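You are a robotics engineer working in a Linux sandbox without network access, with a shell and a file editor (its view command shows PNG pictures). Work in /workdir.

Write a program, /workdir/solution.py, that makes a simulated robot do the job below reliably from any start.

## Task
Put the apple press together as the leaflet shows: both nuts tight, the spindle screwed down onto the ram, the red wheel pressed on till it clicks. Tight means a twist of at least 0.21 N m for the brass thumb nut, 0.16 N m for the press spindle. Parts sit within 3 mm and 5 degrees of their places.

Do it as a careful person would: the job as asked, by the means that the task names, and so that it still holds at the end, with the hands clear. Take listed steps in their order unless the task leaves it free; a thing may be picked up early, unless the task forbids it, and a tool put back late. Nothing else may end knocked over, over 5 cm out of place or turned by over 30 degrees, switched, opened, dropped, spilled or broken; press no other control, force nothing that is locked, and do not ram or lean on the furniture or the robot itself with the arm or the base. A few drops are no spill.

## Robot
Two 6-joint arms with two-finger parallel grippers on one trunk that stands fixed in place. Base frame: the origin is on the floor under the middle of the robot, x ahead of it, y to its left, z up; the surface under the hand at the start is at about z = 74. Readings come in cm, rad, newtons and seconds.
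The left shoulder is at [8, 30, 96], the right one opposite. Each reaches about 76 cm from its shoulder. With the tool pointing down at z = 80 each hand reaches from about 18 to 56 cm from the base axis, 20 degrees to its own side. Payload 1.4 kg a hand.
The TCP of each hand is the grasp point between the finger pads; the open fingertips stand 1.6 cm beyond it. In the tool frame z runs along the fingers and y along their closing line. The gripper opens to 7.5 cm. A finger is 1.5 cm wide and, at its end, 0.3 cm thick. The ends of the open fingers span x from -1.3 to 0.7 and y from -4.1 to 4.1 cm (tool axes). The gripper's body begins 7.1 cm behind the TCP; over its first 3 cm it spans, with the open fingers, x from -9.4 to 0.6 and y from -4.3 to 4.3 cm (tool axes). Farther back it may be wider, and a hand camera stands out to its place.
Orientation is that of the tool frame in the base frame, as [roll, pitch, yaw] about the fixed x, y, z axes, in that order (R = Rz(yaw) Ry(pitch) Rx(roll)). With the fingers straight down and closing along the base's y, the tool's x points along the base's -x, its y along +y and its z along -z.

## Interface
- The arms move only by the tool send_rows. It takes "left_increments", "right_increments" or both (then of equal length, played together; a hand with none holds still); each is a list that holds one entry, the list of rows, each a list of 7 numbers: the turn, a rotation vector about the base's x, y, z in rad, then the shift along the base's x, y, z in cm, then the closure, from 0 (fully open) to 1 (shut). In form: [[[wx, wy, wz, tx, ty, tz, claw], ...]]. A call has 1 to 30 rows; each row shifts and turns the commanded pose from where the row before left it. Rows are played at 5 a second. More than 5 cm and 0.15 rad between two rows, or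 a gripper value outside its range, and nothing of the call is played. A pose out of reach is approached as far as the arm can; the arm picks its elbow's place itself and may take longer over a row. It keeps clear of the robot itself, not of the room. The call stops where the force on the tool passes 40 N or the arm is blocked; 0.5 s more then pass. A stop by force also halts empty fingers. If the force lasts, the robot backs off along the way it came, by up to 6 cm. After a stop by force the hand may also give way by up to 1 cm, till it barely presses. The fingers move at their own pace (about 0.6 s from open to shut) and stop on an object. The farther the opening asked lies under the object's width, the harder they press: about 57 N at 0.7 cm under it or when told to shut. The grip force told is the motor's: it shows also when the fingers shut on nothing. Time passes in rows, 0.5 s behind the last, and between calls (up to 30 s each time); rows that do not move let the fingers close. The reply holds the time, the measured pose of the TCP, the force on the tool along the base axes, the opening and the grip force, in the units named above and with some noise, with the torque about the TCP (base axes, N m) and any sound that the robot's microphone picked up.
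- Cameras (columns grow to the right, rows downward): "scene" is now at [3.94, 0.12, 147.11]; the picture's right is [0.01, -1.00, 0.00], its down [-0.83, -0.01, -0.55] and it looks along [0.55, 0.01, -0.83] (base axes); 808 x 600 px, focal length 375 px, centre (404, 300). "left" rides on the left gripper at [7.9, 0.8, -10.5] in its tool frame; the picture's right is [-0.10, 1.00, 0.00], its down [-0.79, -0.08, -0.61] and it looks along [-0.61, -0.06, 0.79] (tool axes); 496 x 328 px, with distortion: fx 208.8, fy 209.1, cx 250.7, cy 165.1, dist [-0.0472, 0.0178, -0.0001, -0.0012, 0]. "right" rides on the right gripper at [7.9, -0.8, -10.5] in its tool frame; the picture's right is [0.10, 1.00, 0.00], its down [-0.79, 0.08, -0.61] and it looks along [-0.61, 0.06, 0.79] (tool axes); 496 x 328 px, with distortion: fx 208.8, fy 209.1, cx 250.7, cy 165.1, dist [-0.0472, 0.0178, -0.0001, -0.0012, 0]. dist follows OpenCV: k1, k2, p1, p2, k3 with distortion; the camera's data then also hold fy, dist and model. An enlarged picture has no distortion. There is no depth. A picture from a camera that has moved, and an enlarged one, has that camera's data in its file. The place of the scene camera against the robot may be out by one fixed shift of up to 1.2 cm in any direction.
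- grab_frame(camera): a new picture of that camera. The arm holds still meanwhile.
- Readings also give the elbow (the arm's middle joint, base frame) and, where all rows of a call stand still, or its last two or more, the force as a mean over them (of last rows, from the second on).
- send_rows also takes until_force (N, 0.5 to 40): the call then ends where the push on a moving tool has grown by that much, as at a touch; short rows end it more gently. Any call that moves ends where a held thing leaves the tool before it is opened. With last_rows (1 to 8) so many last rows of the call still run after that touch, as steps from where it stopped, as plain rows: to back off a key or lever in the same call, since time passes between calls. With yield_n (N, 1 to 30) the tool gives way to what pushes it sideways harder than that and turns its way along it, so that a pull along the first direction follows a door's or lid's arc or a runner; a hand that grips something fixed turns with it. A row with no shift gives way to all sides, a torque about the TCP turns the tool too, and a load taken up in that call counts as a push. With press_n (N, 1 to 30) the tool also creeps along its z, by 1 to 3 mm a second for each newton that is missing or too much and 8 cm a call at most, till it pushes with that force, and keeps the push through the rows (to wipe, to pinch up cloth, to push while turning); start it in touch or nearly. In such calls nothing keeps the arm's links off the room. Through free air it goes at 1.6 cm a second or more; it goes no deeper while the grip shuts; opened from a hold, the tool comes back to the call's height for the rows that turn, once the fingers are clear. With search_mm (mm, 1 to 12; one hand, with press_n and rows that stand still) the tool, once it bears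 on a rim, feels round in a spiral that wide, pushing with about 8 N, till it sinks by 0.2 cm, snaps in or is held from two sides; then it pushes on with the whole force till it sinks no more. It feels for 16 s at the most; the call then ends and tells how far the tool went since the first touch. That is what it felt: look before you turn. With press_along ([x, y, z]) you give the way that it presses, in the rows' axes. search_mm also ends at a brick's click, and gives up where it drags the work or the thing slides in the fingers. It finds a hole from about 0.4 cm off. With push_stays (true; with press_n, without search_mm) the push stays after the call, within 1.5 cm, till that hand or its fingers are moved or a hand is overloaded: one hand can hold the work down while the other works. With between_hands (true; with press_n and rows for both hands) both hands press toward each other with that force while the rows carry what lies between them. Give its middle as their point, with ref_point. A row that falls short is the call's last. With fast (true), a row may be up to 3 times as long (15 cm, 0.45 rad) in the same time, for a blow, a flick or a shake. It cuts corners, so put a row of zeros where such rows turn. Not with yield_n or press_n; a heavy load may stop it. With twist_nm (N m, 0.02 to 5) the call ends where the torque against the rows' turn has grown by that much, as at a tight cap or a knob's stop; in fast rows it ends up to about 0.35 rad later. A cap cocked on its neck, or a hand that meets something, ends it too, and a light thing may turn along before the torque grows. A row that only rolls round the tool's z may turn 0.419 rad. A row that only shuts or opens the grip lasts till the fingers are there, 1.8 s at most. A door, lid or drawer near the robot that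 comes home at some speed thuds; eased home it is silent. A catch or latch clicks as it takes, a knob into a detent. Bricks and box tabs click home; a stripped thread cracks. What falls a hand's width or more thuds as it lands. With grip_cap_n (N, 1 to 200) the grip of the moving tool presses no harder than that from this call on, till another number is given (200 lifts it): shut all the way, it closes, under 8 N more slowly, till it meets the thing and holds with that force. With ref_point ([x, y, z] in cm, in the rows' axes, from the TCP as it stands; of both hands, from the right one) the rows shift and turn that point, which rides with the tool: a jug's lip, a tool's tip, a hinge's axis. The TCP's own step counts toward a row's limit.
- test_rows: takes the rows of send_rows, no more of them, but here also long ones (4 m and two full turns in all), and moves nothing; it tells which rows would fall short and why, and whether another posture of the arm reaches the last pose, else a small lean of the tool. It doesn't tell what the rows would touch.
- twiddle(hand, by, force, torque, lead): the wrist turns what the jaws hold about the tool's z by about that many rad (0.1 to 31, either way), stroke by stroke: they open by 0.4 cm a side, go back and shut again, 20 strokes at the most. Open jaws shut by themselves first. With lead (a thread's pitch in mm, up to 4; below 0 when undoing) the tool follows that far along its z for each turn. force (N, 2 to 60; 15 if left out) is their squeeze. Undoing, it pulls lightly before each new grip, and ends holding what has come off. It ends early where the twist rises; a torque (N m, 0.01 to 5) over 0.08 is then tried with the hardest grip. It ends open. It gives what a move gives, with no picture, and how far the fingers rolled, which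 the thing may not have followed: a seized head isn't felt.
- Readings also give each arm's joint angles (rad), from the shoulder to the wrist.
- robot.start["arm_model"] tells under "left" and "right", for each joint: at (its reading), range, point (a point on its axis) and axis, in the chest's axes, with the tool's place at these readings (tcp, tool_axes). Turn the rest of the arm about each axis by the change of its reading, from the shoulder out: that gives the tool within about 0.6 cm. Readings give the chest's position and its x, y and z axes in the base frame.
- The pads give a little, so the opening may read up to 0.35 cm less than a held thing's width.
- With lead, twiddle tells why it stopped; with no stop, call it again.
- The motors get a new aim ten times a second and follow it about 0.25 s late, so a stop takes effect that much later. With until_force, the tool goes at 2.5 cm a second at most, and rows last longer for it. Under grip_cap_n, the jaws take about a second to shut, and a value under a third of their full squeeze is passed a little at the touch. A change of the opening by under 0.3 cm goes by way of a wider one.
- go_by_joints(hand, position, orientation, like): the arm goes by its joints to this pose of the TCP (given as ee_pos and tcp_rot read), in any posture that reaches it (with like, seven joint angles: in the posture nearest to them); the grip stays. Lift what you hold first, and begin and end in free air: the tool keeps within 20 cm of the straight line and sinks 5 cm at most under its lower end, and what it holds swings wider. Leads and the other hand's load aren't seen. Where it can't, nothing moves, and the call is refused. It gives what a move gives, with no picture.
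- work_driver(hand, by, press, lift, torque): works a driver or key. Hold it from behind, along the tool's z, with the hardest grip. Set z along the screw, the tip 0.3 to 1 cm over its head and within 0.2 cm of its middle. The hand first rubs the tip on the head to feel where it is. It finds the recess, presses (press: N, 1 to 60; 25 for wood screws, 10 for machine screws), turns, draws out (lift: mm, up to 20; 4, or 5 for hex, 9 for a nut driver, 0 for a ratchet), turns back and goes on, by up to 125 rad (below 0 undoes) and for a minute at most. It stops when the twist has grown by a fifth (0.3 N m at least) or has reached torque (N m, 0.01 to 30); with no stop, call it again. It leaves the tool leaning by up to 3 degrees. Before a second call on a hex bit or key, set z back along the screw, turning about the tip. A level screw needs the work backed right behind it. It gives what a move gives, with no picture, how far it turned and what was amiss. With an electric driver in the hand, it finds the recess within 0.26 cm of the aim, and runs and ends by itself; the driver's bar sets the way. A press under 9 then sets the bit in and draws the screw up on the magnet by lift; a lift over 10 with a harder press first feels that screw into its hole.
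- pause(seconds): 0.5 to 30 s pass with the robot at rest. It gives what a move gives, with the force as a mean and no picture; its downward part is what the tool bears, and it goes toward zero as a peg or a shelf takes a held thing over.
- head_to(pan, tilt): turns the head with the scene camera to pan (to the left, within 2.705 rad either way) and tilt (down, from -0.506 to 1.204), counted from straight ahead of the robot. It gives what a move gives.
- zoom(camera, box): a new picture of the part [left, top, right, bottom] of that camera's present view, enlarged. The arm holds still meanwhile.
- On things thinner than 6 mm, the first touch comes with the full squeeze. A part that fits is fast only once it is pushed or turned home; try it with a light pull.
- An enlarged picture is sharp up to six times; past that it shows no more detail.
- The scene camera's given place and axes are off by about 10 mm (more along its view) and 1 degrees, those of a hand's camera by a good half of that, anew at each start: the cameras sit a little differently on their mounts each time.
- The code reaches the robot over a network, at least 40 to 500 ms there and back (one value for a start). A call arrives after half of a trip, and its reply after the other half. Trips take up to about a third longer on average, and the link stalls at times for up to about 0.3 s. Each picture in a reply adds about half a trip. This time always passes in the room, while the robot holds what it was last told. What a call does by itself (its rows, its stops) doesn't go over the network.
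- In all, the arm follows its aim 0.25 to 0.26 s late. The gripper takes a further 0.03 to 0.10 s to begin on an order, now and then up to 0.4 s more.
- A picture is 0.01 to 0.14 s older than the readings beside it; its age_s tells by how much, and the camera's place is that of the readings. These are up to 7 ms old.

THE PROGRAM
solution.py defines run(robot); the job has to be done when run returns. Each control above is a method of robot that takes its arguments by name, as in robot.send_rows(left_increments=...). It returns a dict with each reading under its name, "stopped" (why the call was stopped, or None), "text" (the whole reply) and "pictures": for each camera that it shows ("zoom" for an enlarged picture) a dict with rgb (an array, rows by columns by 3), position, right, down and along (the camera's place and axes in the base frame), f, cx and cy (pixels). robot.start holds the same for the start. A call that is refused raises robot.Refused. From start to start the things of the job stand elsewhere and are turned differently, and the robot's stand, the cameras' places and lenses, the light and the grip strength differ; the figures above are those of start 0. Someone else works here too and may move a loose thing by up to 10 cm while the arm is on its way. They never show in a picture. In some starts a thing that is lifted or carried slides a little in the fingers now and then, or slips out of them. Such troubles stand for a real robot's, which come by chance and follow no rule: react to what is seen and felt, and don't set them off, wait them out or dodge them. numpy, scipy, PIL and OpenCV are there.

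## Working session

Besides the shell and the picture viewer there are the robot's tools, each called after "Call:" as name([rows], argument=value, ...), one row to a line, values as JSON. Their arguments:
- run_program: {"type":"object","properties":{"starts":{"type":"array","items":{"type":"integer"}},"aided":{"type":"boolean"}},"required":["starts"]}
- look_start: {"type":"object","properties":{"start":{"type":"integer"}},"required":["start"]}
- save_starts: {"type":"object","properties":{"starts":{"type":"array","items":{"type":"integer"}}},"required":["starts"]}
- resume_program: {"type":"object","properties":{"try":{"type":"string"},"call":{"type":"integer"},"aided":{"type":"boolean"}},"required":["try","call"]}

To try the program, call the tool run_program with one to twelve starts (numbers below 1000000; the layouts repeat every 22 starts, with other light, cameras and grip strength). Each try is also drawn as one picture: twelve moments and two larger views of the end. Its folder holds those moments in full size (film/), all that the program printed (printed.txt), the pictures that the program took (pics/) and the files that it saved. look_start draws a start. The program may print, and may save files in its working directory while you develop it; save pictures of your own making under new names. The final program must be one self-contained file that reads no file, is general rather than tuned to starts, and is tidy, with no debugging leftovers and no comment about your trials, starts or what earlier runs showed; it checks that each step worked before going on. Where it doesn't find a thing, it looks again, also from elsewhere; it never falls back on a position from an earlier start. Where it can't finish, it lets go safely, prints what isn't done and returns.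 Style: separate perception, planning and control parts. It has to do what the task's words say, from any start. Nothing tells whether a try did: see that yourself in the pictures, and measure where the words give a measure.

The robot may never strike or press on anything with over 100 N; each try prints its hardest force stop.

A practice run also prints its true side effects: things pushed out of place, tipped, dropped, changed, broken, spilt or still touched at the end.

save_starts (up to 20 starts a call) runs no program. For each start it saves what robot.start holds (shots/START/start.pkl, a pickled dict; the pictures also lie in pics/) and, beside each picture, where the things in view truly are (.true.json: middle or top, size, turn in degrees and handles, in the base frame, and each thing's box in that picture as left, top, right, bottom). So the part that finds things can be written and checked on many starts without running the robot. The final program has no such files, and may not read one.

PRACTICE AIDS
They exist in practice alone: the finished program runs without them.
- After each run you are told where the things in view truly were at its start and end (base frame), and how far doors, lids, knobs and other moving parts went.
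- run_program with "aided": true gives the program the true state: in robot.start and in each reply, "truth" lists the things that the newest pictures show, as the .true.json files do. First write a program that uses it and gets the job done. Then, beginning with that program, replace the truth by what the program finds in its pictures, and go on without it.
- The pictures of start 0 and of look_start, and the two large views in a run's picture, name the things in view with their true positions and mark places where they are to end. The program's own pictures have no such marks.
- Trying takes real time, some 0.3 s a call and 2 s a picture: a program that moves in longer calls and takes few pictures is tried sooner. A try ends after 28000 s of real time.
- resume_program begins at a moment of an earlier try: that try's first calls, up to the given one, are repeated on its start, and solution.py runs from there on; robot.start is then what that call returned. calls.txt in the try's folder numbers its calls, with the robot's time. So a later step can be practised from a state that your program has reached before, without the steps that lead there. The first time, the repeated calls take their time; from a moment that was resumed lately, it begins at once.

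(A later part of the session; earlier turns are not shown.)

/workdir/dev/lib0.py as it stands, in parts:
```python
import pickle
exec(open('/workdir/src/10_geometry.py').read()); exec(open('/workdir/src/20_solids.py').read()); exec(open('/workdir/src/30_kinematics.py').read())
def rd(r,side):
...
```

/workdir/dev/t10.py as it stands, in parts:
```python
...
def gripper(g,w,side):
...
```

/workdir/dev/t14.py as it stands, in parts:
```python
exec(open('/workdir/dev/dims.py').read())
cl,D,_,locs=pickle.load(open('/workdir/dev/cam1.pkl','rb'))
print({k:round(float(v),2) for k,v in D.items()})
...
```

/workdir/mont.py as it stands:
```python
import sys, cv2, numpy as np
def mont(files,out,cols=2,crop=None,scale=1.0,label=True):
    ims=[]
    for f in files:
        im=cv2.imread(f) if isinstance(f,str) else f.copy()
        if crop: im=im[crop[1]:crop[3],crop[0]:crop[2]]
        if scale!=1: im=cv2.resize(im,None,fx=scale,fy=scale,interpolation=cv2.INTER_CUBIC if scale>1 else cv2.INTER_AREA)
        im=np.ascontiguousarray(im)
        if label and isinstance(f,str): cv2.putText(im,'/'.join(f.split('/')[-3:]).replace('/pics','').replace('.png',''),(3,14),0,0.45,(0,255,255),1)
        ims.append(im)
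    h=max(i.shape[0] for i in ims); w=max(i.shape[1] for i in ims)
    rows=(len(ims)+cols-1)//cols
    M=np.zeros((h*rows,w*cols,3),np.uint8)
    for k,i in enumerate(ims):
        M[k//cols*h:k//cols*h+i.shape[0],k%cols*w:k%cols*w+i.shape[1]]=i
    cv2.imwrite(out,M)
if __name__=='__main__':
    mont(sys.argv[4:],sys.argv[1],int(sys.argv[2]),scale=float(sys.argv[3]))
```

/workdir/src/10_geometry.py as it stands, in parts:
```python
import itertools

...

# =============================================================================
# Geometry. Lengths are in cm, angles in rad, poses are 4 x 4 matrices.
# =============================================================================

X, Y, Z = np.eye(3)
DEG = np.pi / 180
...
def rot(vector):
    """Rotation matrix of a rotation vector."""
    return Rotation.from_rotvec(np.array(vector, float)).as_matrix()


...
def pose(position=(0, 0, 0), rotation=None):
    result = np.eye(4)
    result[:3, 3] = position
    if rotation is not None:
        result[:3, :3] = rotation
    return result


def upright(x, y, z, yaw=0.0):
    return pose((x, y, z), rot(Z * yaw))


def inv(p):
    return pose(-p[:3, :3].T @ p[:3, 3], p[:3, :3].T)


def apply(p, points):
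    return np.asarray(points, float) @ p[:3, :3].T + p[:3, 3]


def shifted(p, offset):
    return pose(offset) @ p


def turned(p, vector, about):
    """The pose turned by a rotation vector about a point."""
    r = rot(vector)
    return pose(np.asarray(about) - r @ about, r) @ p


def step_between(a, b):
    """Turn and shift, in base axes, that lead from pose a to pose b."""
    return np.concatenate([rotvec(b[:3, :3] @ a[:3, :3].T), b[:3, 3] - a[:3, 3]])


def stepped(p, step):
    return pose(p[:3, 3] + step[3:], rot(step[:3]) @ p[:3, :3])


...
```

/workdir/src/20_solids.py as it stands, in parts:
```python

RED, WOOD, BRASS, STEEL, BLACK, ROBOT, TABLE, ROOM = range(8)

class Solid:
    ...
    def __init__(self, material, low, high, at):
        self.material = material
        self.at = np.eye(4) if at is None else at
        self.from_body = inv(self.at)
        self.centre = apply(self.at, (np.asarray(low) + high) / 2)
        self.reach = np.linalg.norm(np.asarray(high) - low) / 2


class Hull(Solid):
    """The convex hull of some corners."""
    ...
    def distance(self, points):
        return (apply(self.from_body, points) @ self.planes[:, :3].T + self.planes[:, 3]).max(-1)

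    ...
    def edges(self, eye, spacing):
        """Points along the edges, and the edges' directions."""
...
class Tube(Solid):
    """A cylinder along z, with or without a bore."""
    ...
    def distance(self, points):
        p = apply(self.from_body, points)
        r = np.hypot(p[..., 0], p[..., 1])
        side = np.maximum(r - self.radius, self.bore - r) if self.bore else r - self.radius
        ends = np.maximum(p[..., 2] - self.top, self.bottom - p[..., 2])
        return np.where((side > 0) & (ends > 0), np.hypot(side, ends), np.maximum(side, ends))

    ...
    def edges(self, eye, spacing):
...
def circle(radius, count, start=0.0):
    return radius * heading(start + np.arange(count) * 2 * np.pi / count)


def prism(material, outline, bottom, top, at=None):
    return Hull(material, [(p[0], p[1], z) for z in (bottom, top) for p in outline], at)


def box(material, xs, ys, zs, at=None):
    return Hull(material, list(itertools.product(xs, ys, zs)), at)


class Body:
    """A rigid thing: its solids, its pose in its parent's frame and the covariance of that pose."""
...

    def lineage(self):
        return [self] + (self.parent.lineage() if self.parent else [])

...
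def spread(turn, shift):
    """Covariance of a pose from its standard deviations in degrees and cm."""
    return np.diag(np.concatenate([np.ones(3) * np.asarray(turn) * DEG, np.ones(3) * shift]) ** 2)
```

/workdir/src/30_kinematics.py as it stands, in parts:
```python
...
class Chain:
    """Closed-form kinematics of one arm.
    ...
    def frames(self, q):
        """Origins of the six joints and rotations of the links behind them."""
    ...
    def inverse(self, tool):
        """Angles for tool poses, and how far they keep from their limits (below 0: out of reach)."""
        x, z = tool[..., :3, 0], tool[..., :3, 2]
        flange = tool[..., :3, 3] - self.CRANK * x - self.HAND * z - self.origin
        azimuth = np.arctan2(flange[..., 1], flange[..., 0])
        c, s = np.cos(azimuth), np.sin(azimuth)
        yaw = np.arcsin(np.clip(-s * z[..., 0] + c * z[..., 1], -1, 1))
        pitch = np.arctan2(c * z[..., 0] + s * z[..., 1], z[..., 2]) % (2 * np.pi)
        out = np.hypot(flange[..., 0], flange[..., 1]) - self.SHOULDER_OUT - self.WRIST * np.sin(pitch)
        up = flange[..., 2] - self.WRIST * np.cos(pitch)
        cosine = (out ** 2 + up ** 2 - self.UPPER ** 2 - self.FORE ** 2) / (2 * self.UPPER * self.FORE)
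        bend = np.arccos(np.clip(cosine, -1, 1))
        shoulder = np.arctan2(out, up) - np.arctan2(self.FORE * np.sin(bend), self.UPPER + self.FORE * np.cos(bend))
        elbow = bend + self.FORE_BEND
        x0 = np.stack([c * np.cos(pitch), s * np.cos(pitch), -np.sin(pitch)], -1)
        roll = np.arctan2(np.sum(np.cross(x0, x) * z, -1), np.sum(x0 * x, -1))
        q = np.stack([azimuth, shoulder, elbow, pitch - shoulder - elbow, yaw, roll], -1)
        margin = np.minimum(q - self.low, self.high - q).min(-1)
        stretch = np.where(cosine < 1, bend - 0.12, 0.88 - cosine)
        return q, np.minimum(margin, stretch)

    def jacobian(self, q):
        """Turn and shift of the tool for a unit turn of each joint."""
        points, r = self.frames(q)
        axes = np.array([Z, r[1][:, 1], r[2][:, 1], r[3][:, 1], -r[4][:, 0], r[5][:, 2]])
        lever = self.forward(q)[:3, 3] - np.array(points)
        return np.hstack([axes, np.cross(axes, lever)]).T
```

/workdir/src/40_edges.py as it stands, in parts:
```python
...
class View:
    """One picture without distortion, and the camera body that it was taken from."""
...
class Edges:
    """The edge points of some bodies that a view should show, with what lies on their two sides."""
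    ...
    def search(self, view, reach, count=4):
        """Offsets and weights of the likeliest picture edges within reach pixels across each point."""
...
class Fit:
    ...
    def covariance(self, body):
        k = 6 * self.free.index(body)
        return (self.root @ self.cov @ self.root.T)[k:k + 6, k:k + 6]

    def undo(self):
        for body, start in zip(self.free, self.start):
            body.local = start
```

View /workdir/v/a.png

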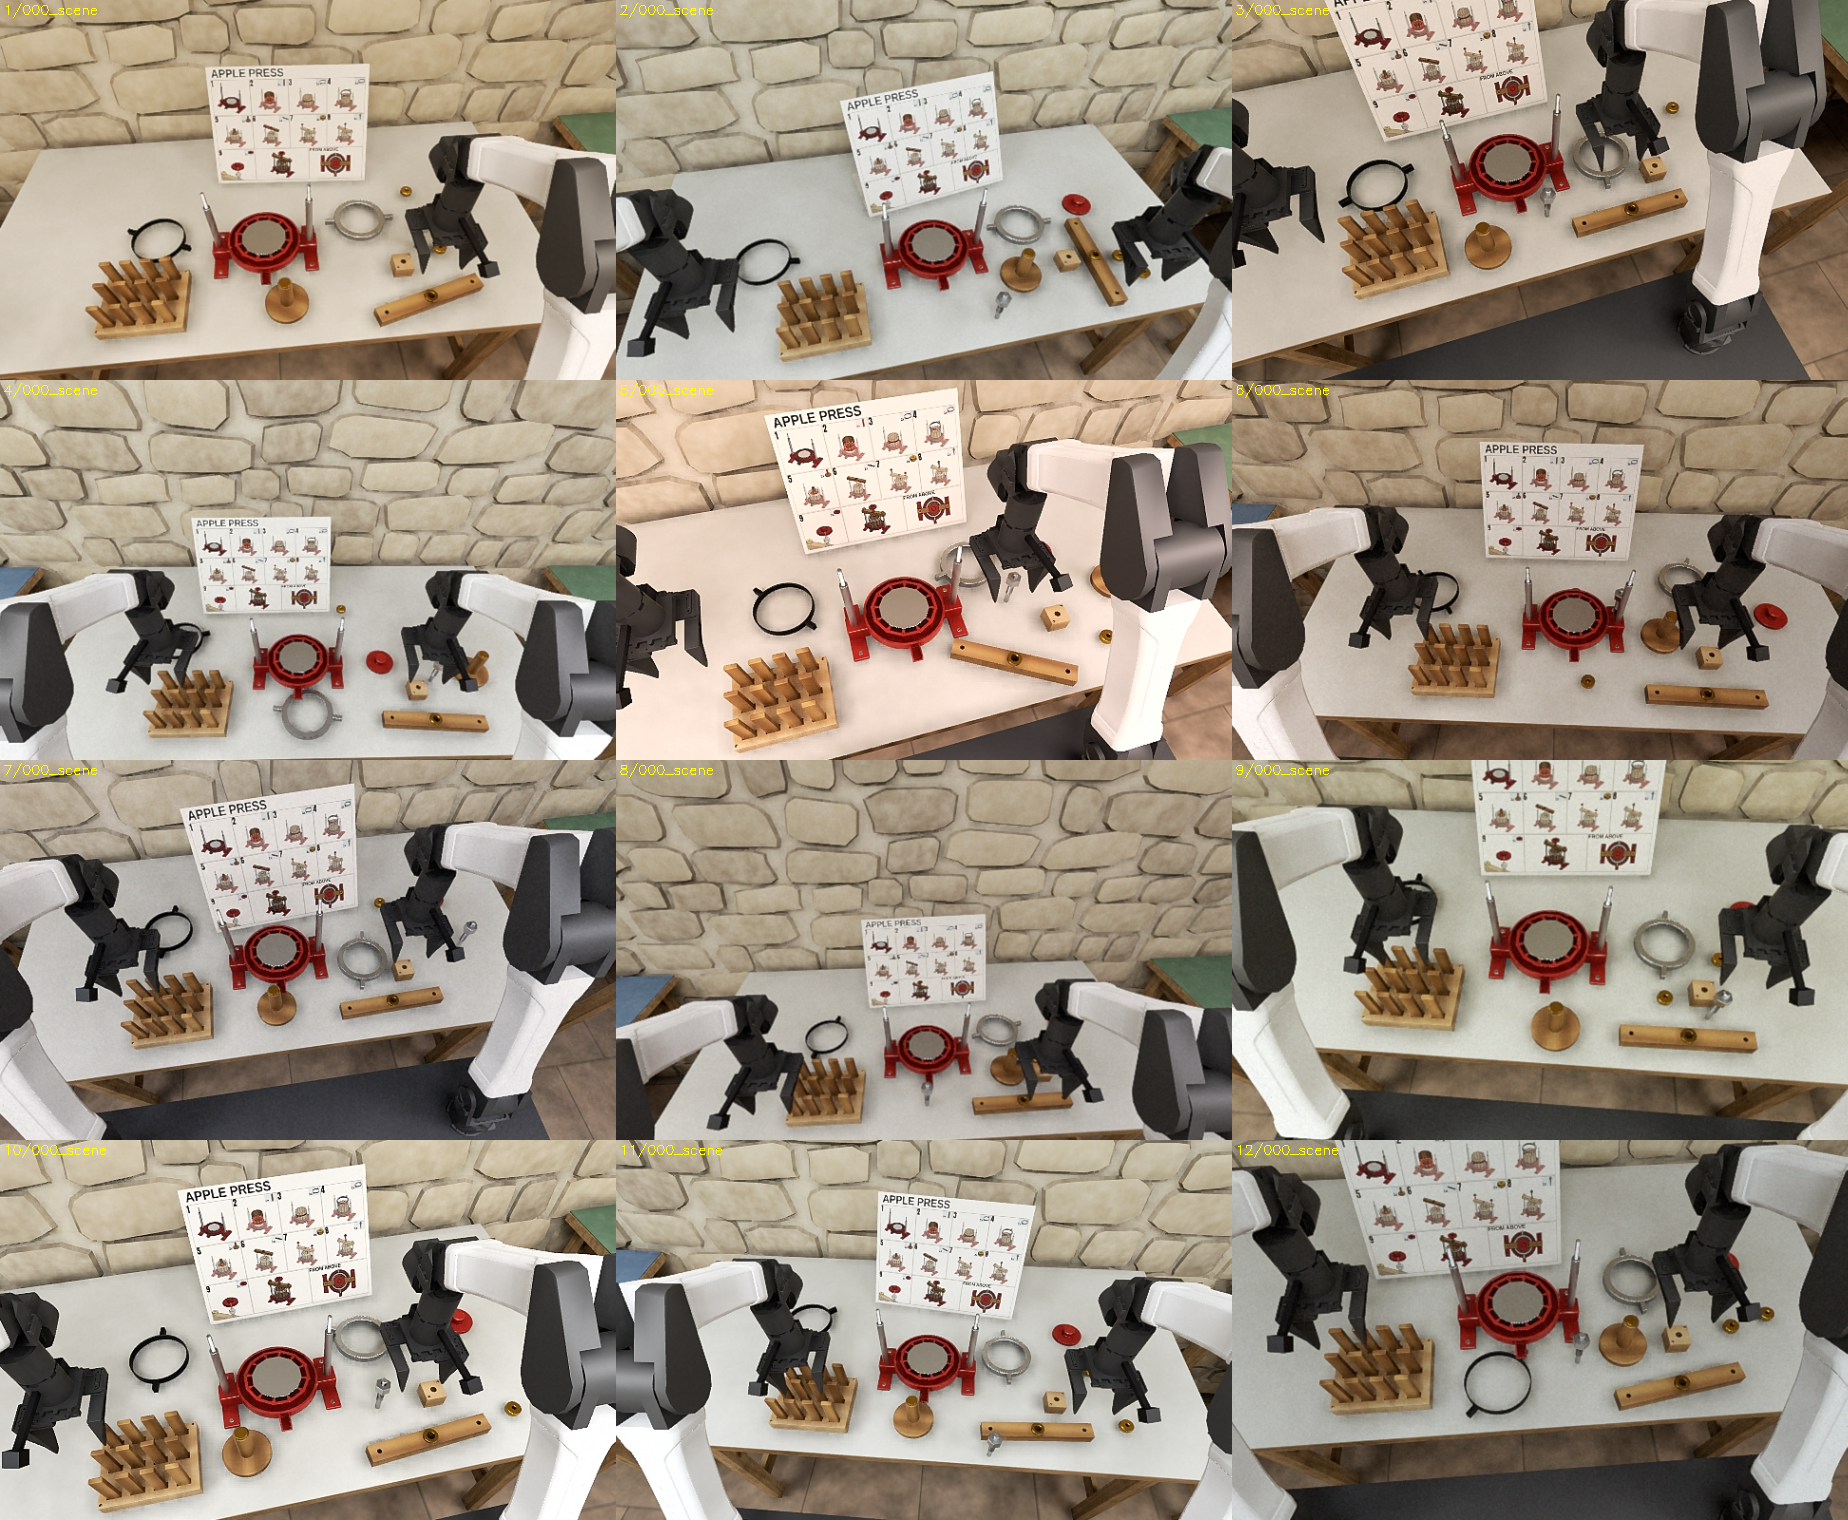

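```bash
cd /workdir && cat > src/50_models.py <<'E'


# =============================================================================
# Shapes of the parts (origin: middle of the underside) and of the grippers
# =============================================================================

TABLE_TOP = 74.0
RING_TOP, POCKET_FLOOR, POCKET_RADIUS = 6.0, 3.8, 5.6
POST_Y, POST_TOP, STUD_TOP = 10.8, 17.5, 21.7
STAVE_LENGTH, HOOP_HEIGHT, BEAM_HEIGHT, BUSH_TOP = 10.0, 1.6, 2.6, 3.2
RAM_HEIGHT, NUT_HEIGHT, HEX_BOTTOM, HEX_TOP, PIN_TOP = 9.8, 1.5, 7.3, 8.95, 10.3
RACK_SLOTS = [(x, y, 0.6) for x in (-5.2, 0, 5.2) for y in (-6.3, -2.1, 2.1, 6.3)]


def press_frame():
    """Tray, spout, feet and posts of the base."""
    solids = [Tube(RED, 8.58, 3.0, 5.2, 8.1), Tube(RED, 8.2, 3.0, 3.6), box(RED, (-11.6, -8.1), (-1.08, 1.08), (3.3, 4.68))]
    for side in (-1, 1):
        at = pose((0, side * POST_Y, 0))
        solids += [Tube(STEEL, 0.79, 3.73, POST_TOP - 0.04, at=at), Tube(STEEL, 0.36, POST_TOP - 0.04, STUD_TOP - 0.04, at=at),
                   box(RED, (-1.85, 1.85), (side * 8.1, side * 12.54), (0, 3.73)),
                   box(RED, (-6.89, 6.89), (side * 9.29, side * 12.54), (0, 0.63))]
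    return solids


def press_ring():
    """The ring of twelve pockets round the steel plate."""
    top, slope, slot = RING_TOP - 0.05, np.tan(15 * DEG), 1.235
    solids = [prism(STEEL, circle(5.08 / np.cos(15 * DEG), 12, 15 * DEG), top - 0.05, top),
              prism(RED, circle(5.07 / np.cos(15 * DEG), 12, 15 * DEG), 3.5, top - 0.05)]
    wall = [(r, side * slope * r) for r in (6.14, 6.76) for side in (-1, 1)]
    wedge = [(slot / slope, slot), (6.16, slot), rot(Z * 30 * DEG) @ (6.16, -slot, 0)]
    for number in range(12):
        solids += [prism(RED, outline, 3.5, top, upright(0, 0, 0, number * 30 * DEG)) for outline in (wall, wedge)]
    return solids


def hoop_solids(material, lip=None):
    top = HOOP_HEIGHT - 0.07
    solids = [Tube(material, 6.61, 0, top, 6.35)]
    solids += [box(material, (side * 6.56, side * 9.0), (-0.48, 0.48), (0, top)) for side in (-1, 1)]
    return solids + ([Tube(material, 6.59, top - 0.1, top - 0.001, lip)] if lip else [])


def beam_solids():
    top = BEAM_HEIGHT - 0.05
    holes = [Tube(BLACK, 0.47, top, top + 0.005, at=pose((side * POST_Y, 0, 0))) for side in (-1, 1)]
    return [box(WOOD, (-12.8, 12.8), (-1.8, 1.8), (0, top)), Tube(BRASS, 1.48, top, BUSH_TOP - 0.08, 0.775)] + holes


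SHAPES = {
    "table": [box(TABLE, (15, 110), (-85, 85), (-4, 0))],
    "press": press_frame() + press_ring(),
    "rack": [box(WOOD, (-7.17, 7.17), (-9.24, 9.24), (0, 2.79))],
    "block": [box(WOOD, (-2.2, 2.2), (-2.2, 2.2), (0, 3.3)), Tube(BLACK, 0.65, 3.3, 3.305)],
    "stave": [box(WOOD, (-0.5, 0.5), (-1.2, 1.2), (0, STAVE_LENGTH))],
    "black hoop": hoop_solids(BLACK),
    "flanged hoop": hoop_solids(STEEL, 5.2),
    "ram": [Tube(WOOD, 4.89, 0, 1.4), Tube(WOOD, 1.48, 1.4, 9.2), Tube(BRASS, 1.16, 9.2, RAM_HEIGHT - 0.08)],
    "beam": beam_solids(),
    "nut": [Tube(BRASS, 1.555, 0.25, NUT_HEIGHT, 0.42)],
    "spindle": [Tube(STEEL, 0.54, 0, 3.4), Tube(STEEL, 0.68, 3.4, HEX_BOTTOM),
                prism(STEEL, circle(1.38 / np.cos(30 * DEG), 6), HEX_BOTTOM, HEX_TOP - 0.04),
                Tube(STEEL, 0.45, HEX_TOP - 0.04, PIN_TOP - 0.06)],
    "wheel": [Tube(RED, 3.98, 0, 0.79), Tube(RED, 1.59, 0.79, 2.36)],
}
BULK = {"press": press_frame() + [Tube(RED, 6.95, 0, RING_TOP)]}

# Cross-sections of a finger: z, inner y, outer y, front x inside and outside, back x.
FINGER = np.array([(1.5, 0.0, 0.288, 0.7, 0.74, -0.49), (-1.0, 0.057, 0.75, 0.91, 0.65, -2.68),
                   (-5.47, 0.38, 2.547, 0.894, 0.69, -6.85), (-6.32, 0.514, 2.35, 0.62, 0.75, -8.7)])
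ROLL_AXIS = -4.4
CAMERA_BOX = np.array([9.05, 0.9, -11.95])


def finger_solids(sign):
    sections = [[(front, sign * inner, z), (edge, sign * outer, z), (back, sign * inner, z), (back + 0.03, sign * outer * 0.97, z)]
                for z, inner, outer, front, edge, back in FINGER]
    return [Hull(ROBOT, a + b) for a, b in zip(sections, sections[1:])]


def carriage_solids(sign, in_front):
    slide = (-1.75, 0.62) if in_front else (-9.4, -7.0)
    return [box(ROBOT, (-8.7, 0.62), (sign * 0.5, sign * 2.35), (-7.5, -6.32)),
            box(ROBOT, slide, (-sign * 3.48, sign * 0.5), (-7.5, -6.32))]


def palm_solids(side):
    return [box(ROBOT, (-9.3, 0.3), (-4.15, 4.15), (-9.0, -7.4)), Tube(ROBOT, 2.85, -19, -9, at=pose((ROLL_AXIS, 0, 0))),
            box(ROBOT, (-9.45, -6.9), (-1.45, 1.45), (-12, -9)),
            Tube(ROBOT, 1.6, -1.6, 1.6, at=pose(CAMERA_BOX * (1, side, 1)))]


class Outline:
    """Spheres that stand for a moving thing in clearance checks."""

    def __init__(self, spheres):
        spheres = np.array(spheres, float).reshape(-1, 4)
        self.points, self.radii = spheres[:, :3], spheres[:, 3]

    def __add__(self, other):
        return Outline(np.column_stack([np.vstack([self.points, other.points]), np.append(self.radii, other.radii)]))

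    def moved(self, where):
        return Outline(np.column_stack([apply(where, self.points), self.radii]))

    def grown(self, margin):
        return Outline(np.column_stack([self.points, self.radii + margin]))


def string_of(a, b, radius, spacing):
    """Spheres in a row from a to b."""
    count = int(np.ceil(np.linalg.norm(np.subtract(b, a)) / spacing)) + 1
    return [(*point, radius) for point in np.linspace(a, b, count)]


@functools.lru_cache(maxsize=None)
def gripper_outline(side, width):
    """The gripper at an opening. The parts far from the fingertips carry a wider margin."""
    spheres = []
    for z in (1.38, 0.9, 0.4, -0.1, -0.6, -1.2, -1.9, -2.7, -3.6, -4.5, -5.4, -6.8):
        inner, outer, front, _, back = (np.interp(-z, -FINGER[:, 0], FINGER[:, k]) for k in range(1, 6))
        radius = (outer - inner) / 2
        for sign in (-1, 1):
            y = sign * (width / 2 + inner + radius)
            spheres += string_of((front - 0.7 * radius, y, z), (back + 0.7 * radius, y, z),
                                 radius + 0.04 * max(-z - 1, 0), max(1.3 * radius, 0.45))
    slide = max(4.15, width / 2 + 2.3) - 1.0
    for x in (-8.5, -6.4, -4.4, -2.4, -0.3):
        spheres += string_of((x, -3.2, -8.0), (x, 3.2, -8.0), 1.5, 1.7)
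    for x in (-8.5, -0.3):
        spheres += string_of((x, -slide, -7.2), (x, slide, -7.2), 1.3, 1.3)
    camera = CAMERA_BOX * (1, side, 1)
    spheres += string_of((ROLL_AXIS, 0, -11), (ROLL_AXIS, 0, -17), 3.6, 2.1) + [(-8.2, 0, -10.6, 2.6), (*camera, 2.2)]
    return Outline(spheres + string_of((-1, 0.2 * side, -12), camera, 1.1, 1.3))


@functools.lru_cache(maxsize=None)
def part_outline(kind):
    eye = np.array([0, 0, 1e3])
    points = np.vstack([solid.edges(eye, 0.9)[0] for solid in SHAPES[kind]])
    if kind in ("ram", "spindle"):
        points = np.vstack([points, [sphere[:3] for sphere in string_of((0, 0, 0), (0, 0, 9), 0, 1)]])
    return Outline(np.column_stack([points, np.zeros(len(points))]))
E
sed -i 's/^import itertools/import functools\nimport itertools/' src/10_geometry.py
cat > src/55_world.py <<'E'


# =============================================================================
# The world model
# =============================================================================

class Part(Body):
    """One thing on the table."""

    def __init__(self, kind, where, name=None, cov=None):
        super().__init__(name or kind, SHAPES.get(kind, []), where, cov=cov)
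        self.kind = kind
        self.fitted = False


def distances(body, points, limit):
    """Distance from each point to a body; where it is more than limit, only that is certain."""
    solids = BULK.get(body.name, body.solids)
    local = apply(inv(body.pose), points)
    low, high = np.min([s.low for s in solids], 0), np.max([s.high for s in solids], 0)
    result = np.maximum(low - local, local - high).max(1)
    near = np.flatnonzero(result < limit)
    if len(near):
        result[near] = np.min([solid.distance(local[near]) for solid in solids], 0)
    return result


def clearance(obstacles, points, radii, enough=3.0):
    """The least gap between the obstacles and each set of spheres (points: sets x spheres x 3)."""
    flat = points.reshape(-1, 3)
    radii = np.broadcast_to(radii, points.shape[:-1]).ravel()
    gaps = np.full(len(flat), float(enough))
    floor = flat[:, 2] - radii - enough
    for body in obstacles:
        middle, reach = body.bounds()
        near = np.flatnonzero(floor < middle[2] + reach[2])
        near = near[np.all(np.abs(flat[near, :2] - middle[:2]) < reach[:2] + (radii[near] + enough)[:, None], 1)]
        if len(near):
            gaps[near] = np.minimum(gaps[near], distances(body, flat[near], radii[near] + enough) - radii[near])
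    return gaps.reshape(points.shape[:-1]).min(-1)


class World:
    """Everything that is known to stand on the table."""

    def __init__(self):
        self.table = Part("table", pose(Z * TABLE_TOP))
        self.parts = []
        self.screens = []

    def all(self, kind):
        return [part for part in self.parts if part.kind == kind]

    def one(self, kind):
        return next(iter(self.all(kind)), None)

    def obstacles(self, *except_for):
        """The bodies that stand still, that is, are in no hand."""
        return [body for body in [self.table] + self.screens + self.parts if body.parent is None and body not in except_for]
E
python3 - <<'E'
import re
s=open('/workdir/src/20_solids.py').read()
s=s.replace('''        self.reach = np.linalg.norm(np.asarray(high) - low) / 2
''','''        self.reach = np.linalg.norm(np.asarray(high) - low) / 2
        corners = apply(self.at, list(itertools.product(*zip(low, high))))
        self.low, self.high = corners.min(0), corners.max(0)
''')
s=s.replace('''    def lineage(self):''','''    def bounds(self):
        """Middle and half sizes of a box along the base's axes that holds the body."""
        low, high = np.min([s.low for s in self.solids], 0), np.max([s.high for s in self.solids], 0)
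        return apply(self.pose, (low + high) / 2), np.abs(self.pose[:3, :3]) @ (high - low) / 2

    def lineage(self):''')
s=s.replace('''RED, WOOD, BRASS''','''# =============================================================================
# Solids and bodies
# =============================================================================

RED, WOOD, BRASS''',1)
open('/workdir/src/20_solids.py','w').write(s)
E
```

```text
(no output)
```

```bash
cd /workdir && cat > src/60_calibration.py <<'E'


# =============================================================================
# Calibration: from the motors' readings to the true pose of a tool
# =============================================================================

class Calibration:
    """A Kalman filter over an arm's errors, fed with what its hand camera sees.

    Its state holds the joints' offsets, their sag under load and their play,
    an error of the base and of the tool, and a rest that fades as the arm moves.
    """

    OFFSET, SAG, PLAY, BASE, TOOL, REST = (slice(k, k + 6) for k in range(0, 36, 6))
    REST_COV = spread(0.15, 0.08)

    def __init__(self, chain):
        self.chain = chain
        self.state = np.zeros(36)
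        self.state[self.PLAY] = -DEG * np.array([0.16, 0.05, 0.05, 0.06, 0.07, 0.04])
        joints = DEG * np.array([2, 2, 2, 3, 3, 3, 0, 0.05, 0.08, 0.4, 0.4, 0, 0.07, 0.04, 0.04, 0.05, 0.05, 0.03])
        self.cov = block_diag(np.diag(joints ** 2), spread((0.5, 0.5, 0), 1.3), spread(0.5, 0.2), self.REST_COV)
        self.usual_load = self.load(np.array([0, 0.4, 1.5, 0.6, 0, 0]))

    def load(self, q):
        """Torque of the arm's own weight at each joint, in N m."""
        points, r = self.chain.frames(q)
        axes = np.array([Z, r[1][:, 1], r[2][:, 1], r[3][:, 1], -r[4][:, 0], r[5][:, 2]])
        centres = np.array([points[0], (points[1] + points[2]) / 2, (points[2] + points[3]) / 2,
                            points[3] + r[3] @ (-3, 0, 5), points[4] + 2 * r[4][:, 2], points[5] + 8 * r[5][:, 2]])
        weights = np.outer([0, 0.137, 0.098, 0.044, 0.039, 0.069], -Z)
        return np.array([axes[j] @ np.cross(centres[j:] - points[j], weights[j:]).sum(0) for j in range(6)])

    def _mountings(self):
        base, tool = self.state[self.BASE], self.state[self.TOOL]
        return shifted(turned(np.eye(4), base[:3], self.chain.origin), base[3:]), stepped(np.eye(4), tool)

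    def forward(self, q):
        """Tool poses at joint angles, without the small errors that depend on load and motion."""
        base, tool = self._mountings()
        return base @ self.chain.forward(q + self.state[self.OFFSET]) @ tool

    def inverse(self, tools):
        """Joint angles for tool poses, and how far they keep from the limits."""
        base, tool = self._mountings()
        q, stretch = self.chain.inverse(inv(base) @ tools @ inv(tool))
        read = q - self.state[self.OFFSET]
        return read, np.minimum(np.minimum(stretch, self.chain.margin(read)), self.chain.margin(q) + 0.02)

    def links(self, q):
        """Shoulder, elbow, wrist and flange, and the rotation of the wrist's link."""
        points, r = self.chain.frames(q + self.state[self.OFFSET])
        return [apply(self._mountings()[0], p) for p in points[1:5]], r[3]

    def angles(self, read, slack):
        """The angles behind the joints' play; slack tells on which side of it each motor lies."""
        return read + self.state[self.PLAY] * slack

    def tool(self, read, slack):
        q = self.angles(read, slack) + self.state[self.SAG] * (self.load(read) - self.usual_load)
        return stepped(self.forward(q), self.state[self.REST])

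    def _slopes(self, read, slack):
        joints = self.chain.jacobian(read + self.state[self.OFFSET])
        tool = self.forward(read)
        base = np.eye(6)
        base[3:, :3] = np.cross(np.eye(3), tool[:3, 3] - self.chain.origin).T
        return np.hstack([joints, joints * (self.load(read) - self.usual_load), joints * slack, base,
                          block_diag(tool[:3, :3], tool[:3, :3]), np.eye(6)])

    def doubt(self, read, slack):
        slopes = self._slopes(read, slack)
        return slopes @ self.cov @ slopes.T

    def fade(self, share):
        """Forget a share of the rest."""
        keep = np.ones(36)
        keep[self.REST] = np.sqrt(1 - share)
        self.state *= keep
        self.cov *= np.outer(keep, keep)
        self.cov[self.REST, self.REST] += share * self.REST_COV

    def learn(self, read, slack, seen, seen_cov):
        """Take in a tool pose that was fitted with this filter's doubt as its prior."""
        slopes, prior = self._slopes(read, slack), self.doubt(read, slack)
        gain = self.cov @ slopes.T @ np.linalg.inv(prior)
        for _ in range(2):
            self.state += gain @ step_between(self.tool(read, slack), seen)
        self.cov -= gain @ (prior - seen_cov) @ gain.T
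        self.cov = (self.cov + self.cov.T) / 2
E
python3 - <<'E'
s=open('/workdir/src/30_kinematics.py').read()
s=s.replace('''        margin = np.minimum(q - self.low, self.high - q).min(-1)
        stretch = np.where(cosine < 1, bend - 0.12, 0.88 - cosine)
        return q, np.minimum(margin, stretch)
''','''        return q, np.where(cosine < 1, 0.5 * (bend - 0.2), 0.9 - cosine)

    def margin(self, q):
        """How far joint angles keep from their limits."""
        return np.minimum(q - self.low, self.high - q).min(-1)
''').replace("and how far they keep from their limits (below 0: out of reach)","and how far the elbow keeps from being stretched (below 0: out of reach)")
open('/workdir/src/30_kinematics.py','w').write(s)
E
cat > src/70_arm.py <<'E'


# =============================================================================
# Control of the arms
# =============================================================================

FULL_WIDTH = 7.5


def camera_pose(picture):
    u, _, vt = np.linalg.svd(np.column_stack([picture["right"], picture["down"], picture["along"]]))
    return pose(picture["position"], u @ vt)


def line_between(a, b, shift=1.0, turn=0.08, about=None):
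    """Poses from a (left out) to b, with a point of the tool on a straight line."""
    pivot = pose(np.zeros(3) if about is None else about)
    step = step_between(a @ pivot, b @ pivot)
    count = int(np.ceil(max(np.linalg.norm(step[:3]) / turn, np.linalg.norm(step[3:]) / shift, 1e-6)))
    return np.array([stepped(a @ pivot, step * (k + 1) / count) @ inv(pivot) for k in range(count)])


class Arm:
    """One arm: its readings, the estimate of where its hand truly is, and its moves."""

    ROW_TURN, ROW_SHIFT = 0.145, 4.8

    def __init__(self, rig, name, start):
        self.rig, self.name, self.side = rig, name, 1 if name == "left" else -1
        self.chain = Chain(start["arm_model"][name], np.array(start["chest position"]))
        self.calibration = Calibration(self.chain)
        self.hand = Body(name + " hand", palm_solids(self.side))
        self.fingers = [Body("finger", finger_solids(sign), parent=self.hand) for sign in (-1, 1)]
        self.carriages = [Body("carriage", carriage_solids(sign, sign == self.side), parent=finger)
                          for sign, finger in zip((-1, 1), self.fingers)]
        self.command = self.read_pose(start)
        self.mount = inv(self.command) @ camera_pose(start["pictures"][name])
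        self.lens = {key: start["pictures"][name][key] for key in ("f", "cx", "cy")}
        self.camera = Body("camera", [], self.mount, self.hand, spread(0.7, 0.7))
        self.friction = DEG * np.array([0.42, 0.9, 0.62, 0.5, 0.42, 0.4])
        self.claw, self.held = 0.0, None
        self.read, self.slack = self.chain.inverse(self.command)[0], np.zeros(6)
        self.take(start)

    # -- state ----------------------------------------------------------------

    def read_pose(self, reply):
        return pose(reply[self.name + "_ee_pos"], Rotation.from_euler("xyz", reply[self.name + "_tcp_rot"]).as_matrix())

    def take(self, reply):
        self.width, self.squeeze = float(reply[self.name + "_width"]), float(reply[self.name + "_gripper_force"])
        self.force, self.torque = np.array(reply[self.name + "_ft_force"]), np.array(reply[self.name + "_wrist_torque"])
        for sign, finger in zip((-1, 1), self.fingers):
            finger.local = pose(Y * sign * self.width / 2)
        self.take_pose(self.read_pose(reply))

    def take_pose(self, reading):
        read = self.chain.inverse(reading)[0]
        moved = np.linalg.norm(step_between(self.chain.forward(self.read), reading) * (10, 10, 10, 1, 1, 1))
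        if moved > 0.05:
            self.calibration.fade(min(0.12 + moved / 12, 1))
            self.slack = np.clip(self.slack + (read - self.read) / (0.17 * DEG), -1, 1)
        lead = self.chain.inverse(self.command)[0] - read
        self.slack = np.where(np.abs(lead) > 0.25 * DEG, np.sign(lead), self.slack)
        self.reading, self.read = reading, read
        self.estimate()

    def estimate(self):
        self.hand.local = self.calibration.tool(self.read, self.slack)
        self.hand.cov = self.calibration.doubt(self.read, self.slack)

    @property
    def pose(self):
        return self.hand.pose

    @property
    def q(self):
        return self.calibration.angles(self.read, self.slack)

    @property
    def bodies(self):
        return [self.hand] + self.fingers + self.carriages

    def angles_for(self, poses):
        """Joint angles for poses near the present one, with all that is known of the errors here."""
        return self.calibration.inverse(poses)[0] - self.calibration.inverse(self.pose)[0] + self.q

    # -- moves ----------------------------------------------------------------

    def rows_to(self, aims):
        """Rows that lead the command through the aims (joint angles), split where they are too long."""
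        rows, command = [], self.command
        for aim in aims:
            start = self.chain.inverse(command)[0]
            for count in itertools.count(1):
                poses = [command, *self.chain.forward(np.linspace(start, aim, count + 1)[1:])]
                steps = np.array([step_between(a, b) for a, b in zip(poses, poses[1:])])
                if np.linalg.norm(steps[:, :3], axis=1).max() < self.ROW_TURN \
                        and np.linalg.norm(steps[:, 3:], axis=1).max() < self.ROW_SHIFT:
                    break
            rows += [[*step, self.claw] for step in steps]
            command = poses[-1]
        return rows

    def with_lead(self, path):
        """Aims that run ahead of a path by as much as the joints' friction holds them back."""
        lead = np.clip(self.chain.inverse(self.command)[0] - self.q, -self.friction, self.friction)
        aims = []
        for before, after in zip([self.q, *path], path):
            lead = np.clip(lead + (after - before) * self.friction / (0.05 * DEG), -self.friction, self.friction)
            aims.append(after + lead)
        return aims

    def play(self, rows, **options):
        """Play rows; gives the reason if they were stopped."""
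        return self.rig.play({self: rows}, **options)

    def follow(self, path, **options):
        return self.play(self.rows_to(self.with_lead(path)), **options)

    def trace(self, poses, **options):
        return self.follow(self.angles_for(np.array(poses)), **options)

    def slide_to(self, target, shift=1.0, turn=0.08, **options):
        return self.trace(line_between(self.pose, target, shift, turn), **options)

    def slide(self, offset, shift=1.0, **options):
        return self.slide_to(shifted(self.pose, offset), shift, **options)

    def miss(self, target, point):
        return np.linalg.norm(apply(target, point) - apply(self.pose, point))

    def settle(self, target, point=(0, 0, 0), within=0.08, tries=4):
        """Work a point of the tool to its place against the joints' friction, by the readings alone."""
        for _ in range(tries):
            turn = np.linalg.norm(step_between(self.pose, target)[:3])
            if self.miss(target, point) < within and turn < 0.7 * DEG + 5 * DEG * within:
                return True
            change = self.angles_for(target) - self.q
            if np.abs(change).max() < 0.6 * DEG:
                change = self._least_change(target, point)
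            lead = self.chain.inverse(self.command)[0] - self.q
            way = np.sign(change)
            ahead = way * np.clip(way * lead, 0.85 * self.friction, 1.6 * self.friction)
            aim = self.q + np.where(np.abs(change) > 0.02 * DEG, change + ahead, lead)
            if self.play(self.rows_to([aim])):
                return False
        return self.miss(target, point) < 2 * within

    def _least_change(self, target, point):
        """A small correction that is made mostly with the wrist, whose joints move most finely."""
        slopes = self.chain.jacobian(self.q)
        slopes[3:] += np.cross(slopes[:3].T, self.pose[:3, :3] @ point).T
        error = step_between(self.pose @ pose(point), target @ pose(point))
        weights = np.array([1 / (0.6 * DEG)] * 3 + [1 / 0.02] * 3)
        ease = DEG * np.array([0.12, 0.08, 0.25, 0.4, 0.4, 0.3])
        a = slopes * weights[:, None] * ease
        return ease * np.linalg.solve(a.T @ a + np.eye(6), a.T @ (error * weights))

    def set_width(self, width, **options):
        self.claw = float(np.clip(1 - width / FULL_WIDTH, 0, 1))
        return self.play([[0] * 6 + [self.claw]], **options)


class Rig:
    """The robot with its two arms."""

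    def __init__(self, robot):
        self.robot = robot
        self.arms = self.left, self.right = [Arm(self, name, robot.start) for name in ("left", "right")]
        self.text = ""

    def other(self, arm):
        return self.right if arm is self.left else self.left

    def take(self, reply):
        self.text = reply["text"]
        for arm in self.arms:
            arm.take(reply)

    def play(self, rows, **options):
        """Play rows for one arm or both; gives the reason if they were stopped."""
        length = max(len(own) for own in rows.values())
        for first in range(0, length, 30):
            batch = {}
            for arm, own in rows.items():
                own = (own + [[0] * 6 + [arm.claw]] * length)[first:min(first + 30, length)]
                batch[arm.name + "_increments"] = [[[float(value) for value in row] for row in own]]
                for row in own:
                    arm.command = stepped(arm.command, np.array(row[:6]))
            reply = self.robot.send_rows(**batch, **options)
            if reply["stopped"]:
                for arm in rows:
                    arm.command = arm.read_pose(reply)
            self.take(reply)
            if reply["stopped"]:
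                return reply["stopped"]
        return None
E
cat > src/75_sight.py <<'E'


# =============================================================================
# Perception: looking with the hand cameras
# =============================================================================

def frame_round(pixels, size, least):
    """A box of the picture's proportions that holds the pixels and is at least so high."""
    low, high = np.clip(pixels.min(0), 0, size), np.clip(pixels.max(0), 0, size)
    half = min(max(np.max((high - low) / size), least / size[1]), 1) * size / 2
    middle = np.clip((low + high) / 2, half, size - half)
    return [float(value) for value in (*(middle - half), *(middle + half))]


def corners_of(body):
    middle, reach = body.bounds()
    return middle + reach * np.array(list(itertools.product((-1, 1), repeat=3)))


class Sight:
    """Takes pictures and fits the world model to them."""

    HAND_SIZE = np.array([496.0, 328.0])

    def __init__(self, rig, world):
        self.rig, self.world = rig, world

    def bodies(self):
        return [self.world.table] + self.world.parts + [body for arm in self.rig.arms for body in arm.bodies]

    def hand_view(self, arm, points=None, border=1.0):
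        """A picture of a hand camera, enlarged on some points with a border in cm."""
        frame = [0.0, 0.0, *self.HAND_SIZE]
        if points is not None:
            seen = apply(inv(arm.camera.pose), points)
            depth = np.maximum(seen[:, 2:], 3)
            pixels = [(seen[:, :2] + sign * border) * arm.lens["f"] / depth + (arm.lens["cx"], arm.lens["cy"]) for sign in (-1, 1)]
            frame = frame_round(np.vstack(pixels), self.HAND_SIZE, 80)
        picture = self.rig.robot.zoom(camera=arm.name, box=[float(value) for value in frame])["pictures"]["zoom"]
        reading = camera_pose(picture) @ inv(arm.mount)
        if np.linalg.norm(reading[:3, 3] - arm.reading[:3, 3]) > 0.07:
            arm.take_pose(reading)
        return View(picture, arm.camera)

    def fit_mount(self, arm):
        """Find where the camera truly sits on the hand, from the outlines of the fingers."""
        tips = [apply(finger.pose, [(0.7, 0, 1.5), (0.9, 0, -4)]) for finger in arm.fingers]
        view = self.hand_view(arm, np.vstack(tips), 1.5)
        fit = Fit([view], arm.fingers, self.bodies(), [arm.camera], passes=4)
        good = min(fit.support.values()) > 0.5
        if good:
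            arm.camera.cov = fit.covariance(arm.camera) + spread(0.15, 0.03)
        else:
            fit.undo()
        return good

    def fix(self, arm, views, landmarks, loose=(), needed=0.45):
        """Fit the hand's pose and the loose things to the views; keeps the result only if the pictures bear it out."""
        targets = list(landmarks) + list(loose)
        free = ([arm.hand] if landmarks else []) + list(loose)
        fit = Fit(views, targets, self.bodies(), free)
        fit.good = all(fit.support[body] > needed and fit.seen[body] > 12 for body in loose) \
            and (not landmarks or any(fit.support[body] > needed and fit.seen[body] > 30 for body in landmarks))
        if not fit.good:
            fit.undo()
            return fit
        for body in loose:
            body.cov = fit.covariance(body) + spread(0.1, 0.02)
        if landmarks:
            arm.calibration.learn(arm.read, arm.slack, arm.pose, fit.covariance(arm.hand))
            arm.estimate()
        return fit
E
cat > build.py <<'E'
import glob,sys
s=''.join(open(f).read() for f in sorted(glob.glob('/workdir/src/*.py')))
open('/workdir/dev/prog.py','w').write(s)
if len(sys.argv)>1: open('/workdir/solution.py','w').write(s)
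E
python3 build.py && cd dev && python3 -c "
from prog import *
print(len(gripper_outline(1,3.0).points),{k:len(part_outline(k).points) for k in ('stave','ram','beam','nut','black hoop','flanged hoop','spindle','wheel')})"
```

```text
208 {'stave': 56, 'ram': 114, 'beam': 208, 'nut': 36, 'black hoop': 228, 'flanged hoop': 392, 'spindle': 94, 'wheel': 76}
```

```bash
cd /workdir && cat > src/80_routes.py <<'E'


# =============================================================================
# Planning: clearances and routes
# =============================================================================

LEVERS = np.array([60, 60, 45, 30, 24, 16])


def carry(poses, points):
    """Points of a frame at each of many poses."""
    return np.einsum("nij,pj->npi", poses[:, :3, :3], points) + poses[:, None, :3, 3]


def link_spheres(arm, qs):
    """Centres and radii of spheres round an arm's links."""
    (shoulder, elbow, wrist, flange), rotation = arm.calibration.links(qs)
    motor = -4.0 * rotation[..., 0]
    centres = [flange, flange + motor, wrist, wrist + motor] + [wrist + (elbow - wrist) * k for k in (0.25, 0.5, 0.75, 1)] \
        + [elbow + (shoulder - elbow) * k for k in (0.3, 0.6)]
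    return np.stack(centres, -2), np.array([4, 4, 4.2, 4.2, 4.5, 5.5, 6.5, 7, 6, 6])


def hand_spheres(arm, qs):
    """A few coarse spheres round a gripper."""
    points = np.array([(-0.5, 0, -0.5), (-4, 0, -7), (-4.4, 0, -13), CAMERA_BOX * (1, arm.side, 1), (3, 0, -12)])
    return carry(arm.calibration.forward(qs), points), np.array([4.5, 7.5, 4, 2.5, 3])


class Space:
    """What an arm, with what it holds, has to keep clear of."""

    WIDE = 3.0

    def __init__(self, arm, obstacles, width, load=None, other=None):
        self.arm, self.obstacles = arm, obstacles
        self.outline = gripper_outline(arm.side, round(width, 1))
        if load is not None:
            self.outline += load
        self.other = None
        if other is not None:
            spheres = [link_spheres(other, other.q[None]), hand_spheres(other, other.q[None])]
            self.other = np.vstack([s[0][0] for s in spheres]), np.concatenate([s[1] for s in spheres])

    def gaps(self, qs):
        """The clearance at each set of joint angles."""
        arm = self.arm
        tools = arm.calibration.forward(qs)
        links, radii = link_spheres(arm, qs)
        gaps = np.minimum(clearance(self.obstacles, carry(tools, self.outline.points), self.outline.radii, self.WIDE),
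                          clearance(self.obstacles, links, radii, self.WIDE))
        camera = carry(tools, (CAMERA_BOX * (1, arm.side, 1))[None])
        gaps = np.minimum(gaps, 3 * (np.linalg.norm(links[:, 4:] - camera, axis=-1) - (5, 5.5, 6, 6, 6, 6)).min(1))
        if self.other is not None:
            hand, hand_radii = hand_spheres(arm, qs)
            centres, radii = np.concatenate([links, hand], 1), np.concatenate([radii, hand_radii])
            apart = np.linalg.norm(centres[:, :, None] - self.other[0], axis=-1) - radii[:, None] - self.other[1]
            gaps = np.minimum(gaps, apart.min((1, 2)))
        return gaps

    def route(self, start, goal):
        """Joint angles along a clear way, closer together where it is narrow; None if none is found."""
        ends = self.gaps(np.array([start, goal]))
        for vias in self._detours(start, goal):
            path = self._densify([start, *vias, goal])
            travel = np.cumsum(np.append(0, np.abs(np.diff(path, axis=0) * LEVERS).max(1)))
            needed = np.minimum(np.minimum(ends[0] + 0.12 * travel, ends[1] + 0.12 * (travel[-1] - travel)) - 0.25, 2.0)
            if np.any(self.gaps(path[2::4]) < needed[2::4]):
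                continue
            gaps = self.gaps(path)
            if np.all(gaps >= needed):
                return self._pace(path, gaps)
        return None

    def _detours(self, start, goal):
        calibration = self.arm.calibration
        yield []
        ends = calibration.forward(np.array([start, goal]))
        for rises in ((0, 5), (5, 0), (5, 5), (0, 11), (11, 0), (5, 11), (11, 5), (11, 11), (18, 11), (11, 18), (20, 20)):
            vias = [self._lifted(q, tool, rise) for q, tool, rise in zip((start, goal), ends, rises) if rise]
            yield vias
        random = np.random.default_rng(1)
        for _ in range(60):
            back = [shifted(tool, Z * random.uniform(0, 10) - tool[:3, 2] * random.uniform(0, 8)) for tool in ends]
            vias, margins = calibration.inverse(np.array(back))
            vias = [via if margin > 0 else q for via, margin, q in zip(vias, margins, (start, goal))]
            middle = (vias[0] + vias[1]) / 2 + random.normal((0, -0.3, -0.1, 0, 0, 0), 0.25)
            yield [vias[0], np.clip(middle, self.arm.chain.low + 0.1, self.arm.chain.high - 0.1), vias[1]]

    def _lifted(self, q, tool, rise):
        lifted, margin = self.arm.calibration.inverse(shifted(tool, Z * rise))
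        return lifted if margin > 0.02 else q - np.array([0, rise / 50, 0, 0, 0, 0])

    @staticmethod
    def _densify(corners):
        path = [corners[0]]
        for a, b in zip(corners, corners[1:]):
            path += list(np.linspace(a, b, int(np.abs((b - a) * LEVERS).max() / 1.2) + 2)[1:])
        return np.array(path)

    @staticmethod
    def _pace(path, gaps):
        near = np.array([gaps[max(k - 3, 0):k + 4].min() for k in range(len(path))])
        kept, k = [], 0
        while k < len(path) - 1:
            k = min(k + (4 if near[k:k + 5].min() > 2.9 else 2 if near[k] > 1.2 else 1), len(path) - 1)
            kept.append(path[k])
        return kept
E
cat > dev/harness.py <<'E'
import sys,pickle,os,time,importlib
sys.path.insert(0,'/workdir/dev');sys.path.insert(0,'/workdir')
import prog
from prog import *
from mont import mont
np.set_printoptions(precision=2,suppress=True,linewidth=170)
class Counted:
    def __init__(s,robot,n=0): s.r=robot;s.n=n;s.start=robot.start;s.Refused=robot.Refused;s.last=robot.start
    def __getattr__(s,k):
        if k.startswith('__') or k in('r','n'): raise AttributeError(k)
        f=getattr(s.r,k)
        def g(**kw):
            s.n+=1;r=f(**kw);s.last=r;return r
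        return g
    def __reduce__(s): return (int,(s.n,))
def save(obj,name): pickle.dump(obj,open(name+'.pkl','wb'));print('checkpoint',name,'call',obj.rig.robot.n)
def load(path,robot):
    o=pickle.load(open(path,'rb'));o.rig.robot=Counted(robot,o.rig.robot);return o
def draw(view,targets,bodies,scale=1,spacing=4):
    im=(255*view.image[...,::-1]**.7).astype('uint8')
    im=cv2.resize(im,None,fx=scale,fy=scale,interpolation=cv2.INTER_CUBIC)
    if not targets: return im
    e=Edges(view,targets,bodies,spacing)
    if len(e.pixels)==0: return im
    o,w=e.search(view,4,2); ok=((np.abs(o)<1.5)&(w>.12)).any(1)
    for p,k in zip(e.pixels,ok):
        q=(p+.5)*scale-.5
        cv2.circle(im,(int(round(q[0]*16)),int(round(q[1]*16))),8,(0,255,0) if k else (255,0,255),-1,cv2.LINE_AA,4)
    return im
NP=[0]
def snap(view,targets,bodies,tag=''):
    im=draw(view,targets,bodies,1,7);cv2.putText(im,'%d %s'%(NP[0],tag),(3,14),0,.45,(0,255,255),1);cv2.imwrite('ov_%03d.jpg'%NP[0],im);NP[0]+=1
def tool(p,az,tilt,roll=0): return pose(p,rot(Z*az*DEG)@rot(Y*(np.pi-tilt*DEG))@rot(Z*roll*DEG))
def truth_world():
    cl,D,_,locs=pickle.load(open('/workdir/dev/cam1.pkl','rb'))
    w=World();kinds=['stave']*12+['black hoop','flanged hoop','ram','beam','rack','press','nut','nut','wheel','block','spindle']
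    w.parts=[Part(k,l,cov=spread(1,.15)) for k,l in zip(kinds,locs)]
    w.screens=[Body('leaflet',[box(ROOM,(18,40),(-20,20),(0,27))],w.one('press').pose)]
    return w,cl
def sstep(a,b):
    s=step_between(a,b);return 'turn %s shift %s'%((s[:3]/DEG).round(1),s[3:].round(2))
E
cat > dev/e1.py <<'E'
from harness import *
class J: pass
def go(j,arm,T,width=None):
    q,m=arm.calibration.inverse(T) if np.ndim(T)==2 else (np.array(T),1)
    assert m>0,(q,m)
    load=part_outline(arm.held.kind).moved(arm.held.local) if arm.held else None
    sp=Space(arm,j.world.obstacles(),arm.width if width is None else max(width,arm.width),load,j.rig.other(arm))
    t=time.time();path=sp.route(arm.q,q);assert path is not None
    if width is not None: arm.claw=1-width/7.5
    s=arm.follow(path)
    if s: print('STOP',s)
def fix(j,arm,pts,land,loose=(),tag='',border=1.):
    v=j.sight.hand_view(arm,pts,border);T=arm.pose;old=[b.local for b in loose]
    f=j.sight.fix(arm,[v],land,loose)
    print(NP[0],tag,'good' if f.good else 'BAD',[(b.name,round(f.support[b],2),f.seen[b]) for b in list(land)[:2]+list(loose)],'hand',sstep(T,arm.pose),[sstep(o,b.local) for o,b in zip(old,loose)])
    snap(v,list(land)+list(loose),j.sight.bodies(),tag);return f
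def setup(robot):
    j=J();j.rig=Rig(Counted(robot));j.world,j.cam=truth_world();j.sight=Sight(j.rig,j.world)
    W=j.world;pr=W.one('press')
    for arm in j.rig.arms:
        arm.slide(Z*8,3);go(j,arm,[arm.side*1.3,0,1.3,1.2,0,0])
    for arm in j.rig.arms:
        go(j,arm,tool((30,arm.side*52,86),0,-12))
        for w in (7.5,3):
            arm.set_width(w);print('mount',j.sight.fit_mount(arm),sstep(arm.mount,arm.camera.local))
        for p,az,t,r in [((44,10,101),-30,50,0),((50,14,100),-60,35,0),((42,-2,101),0,50,20),((48,8,99),-45,60,-50)]:
            go(j,arm,tool((p[0],p[1]*arm.side,p[2]),az*arm.side,t,r*arm.side));fix(j,arm,corners_of(pr),[pr],tag='cal')
        print(arm.calibration.state[:6]/DEG,arm.calibration.state[21:24])
        go(j,arm,[arm.side*1.3,0,1.3,1.2,0,0])
    return j
def run(robot):
    j=setup(robot);save(j,'setup')
E
cat > solution.py <<'E'
import sys
sys.path.insert(0,'/workdir/dev')
from e1 import run
E
python3 build.py
```

```text
(no output)
```

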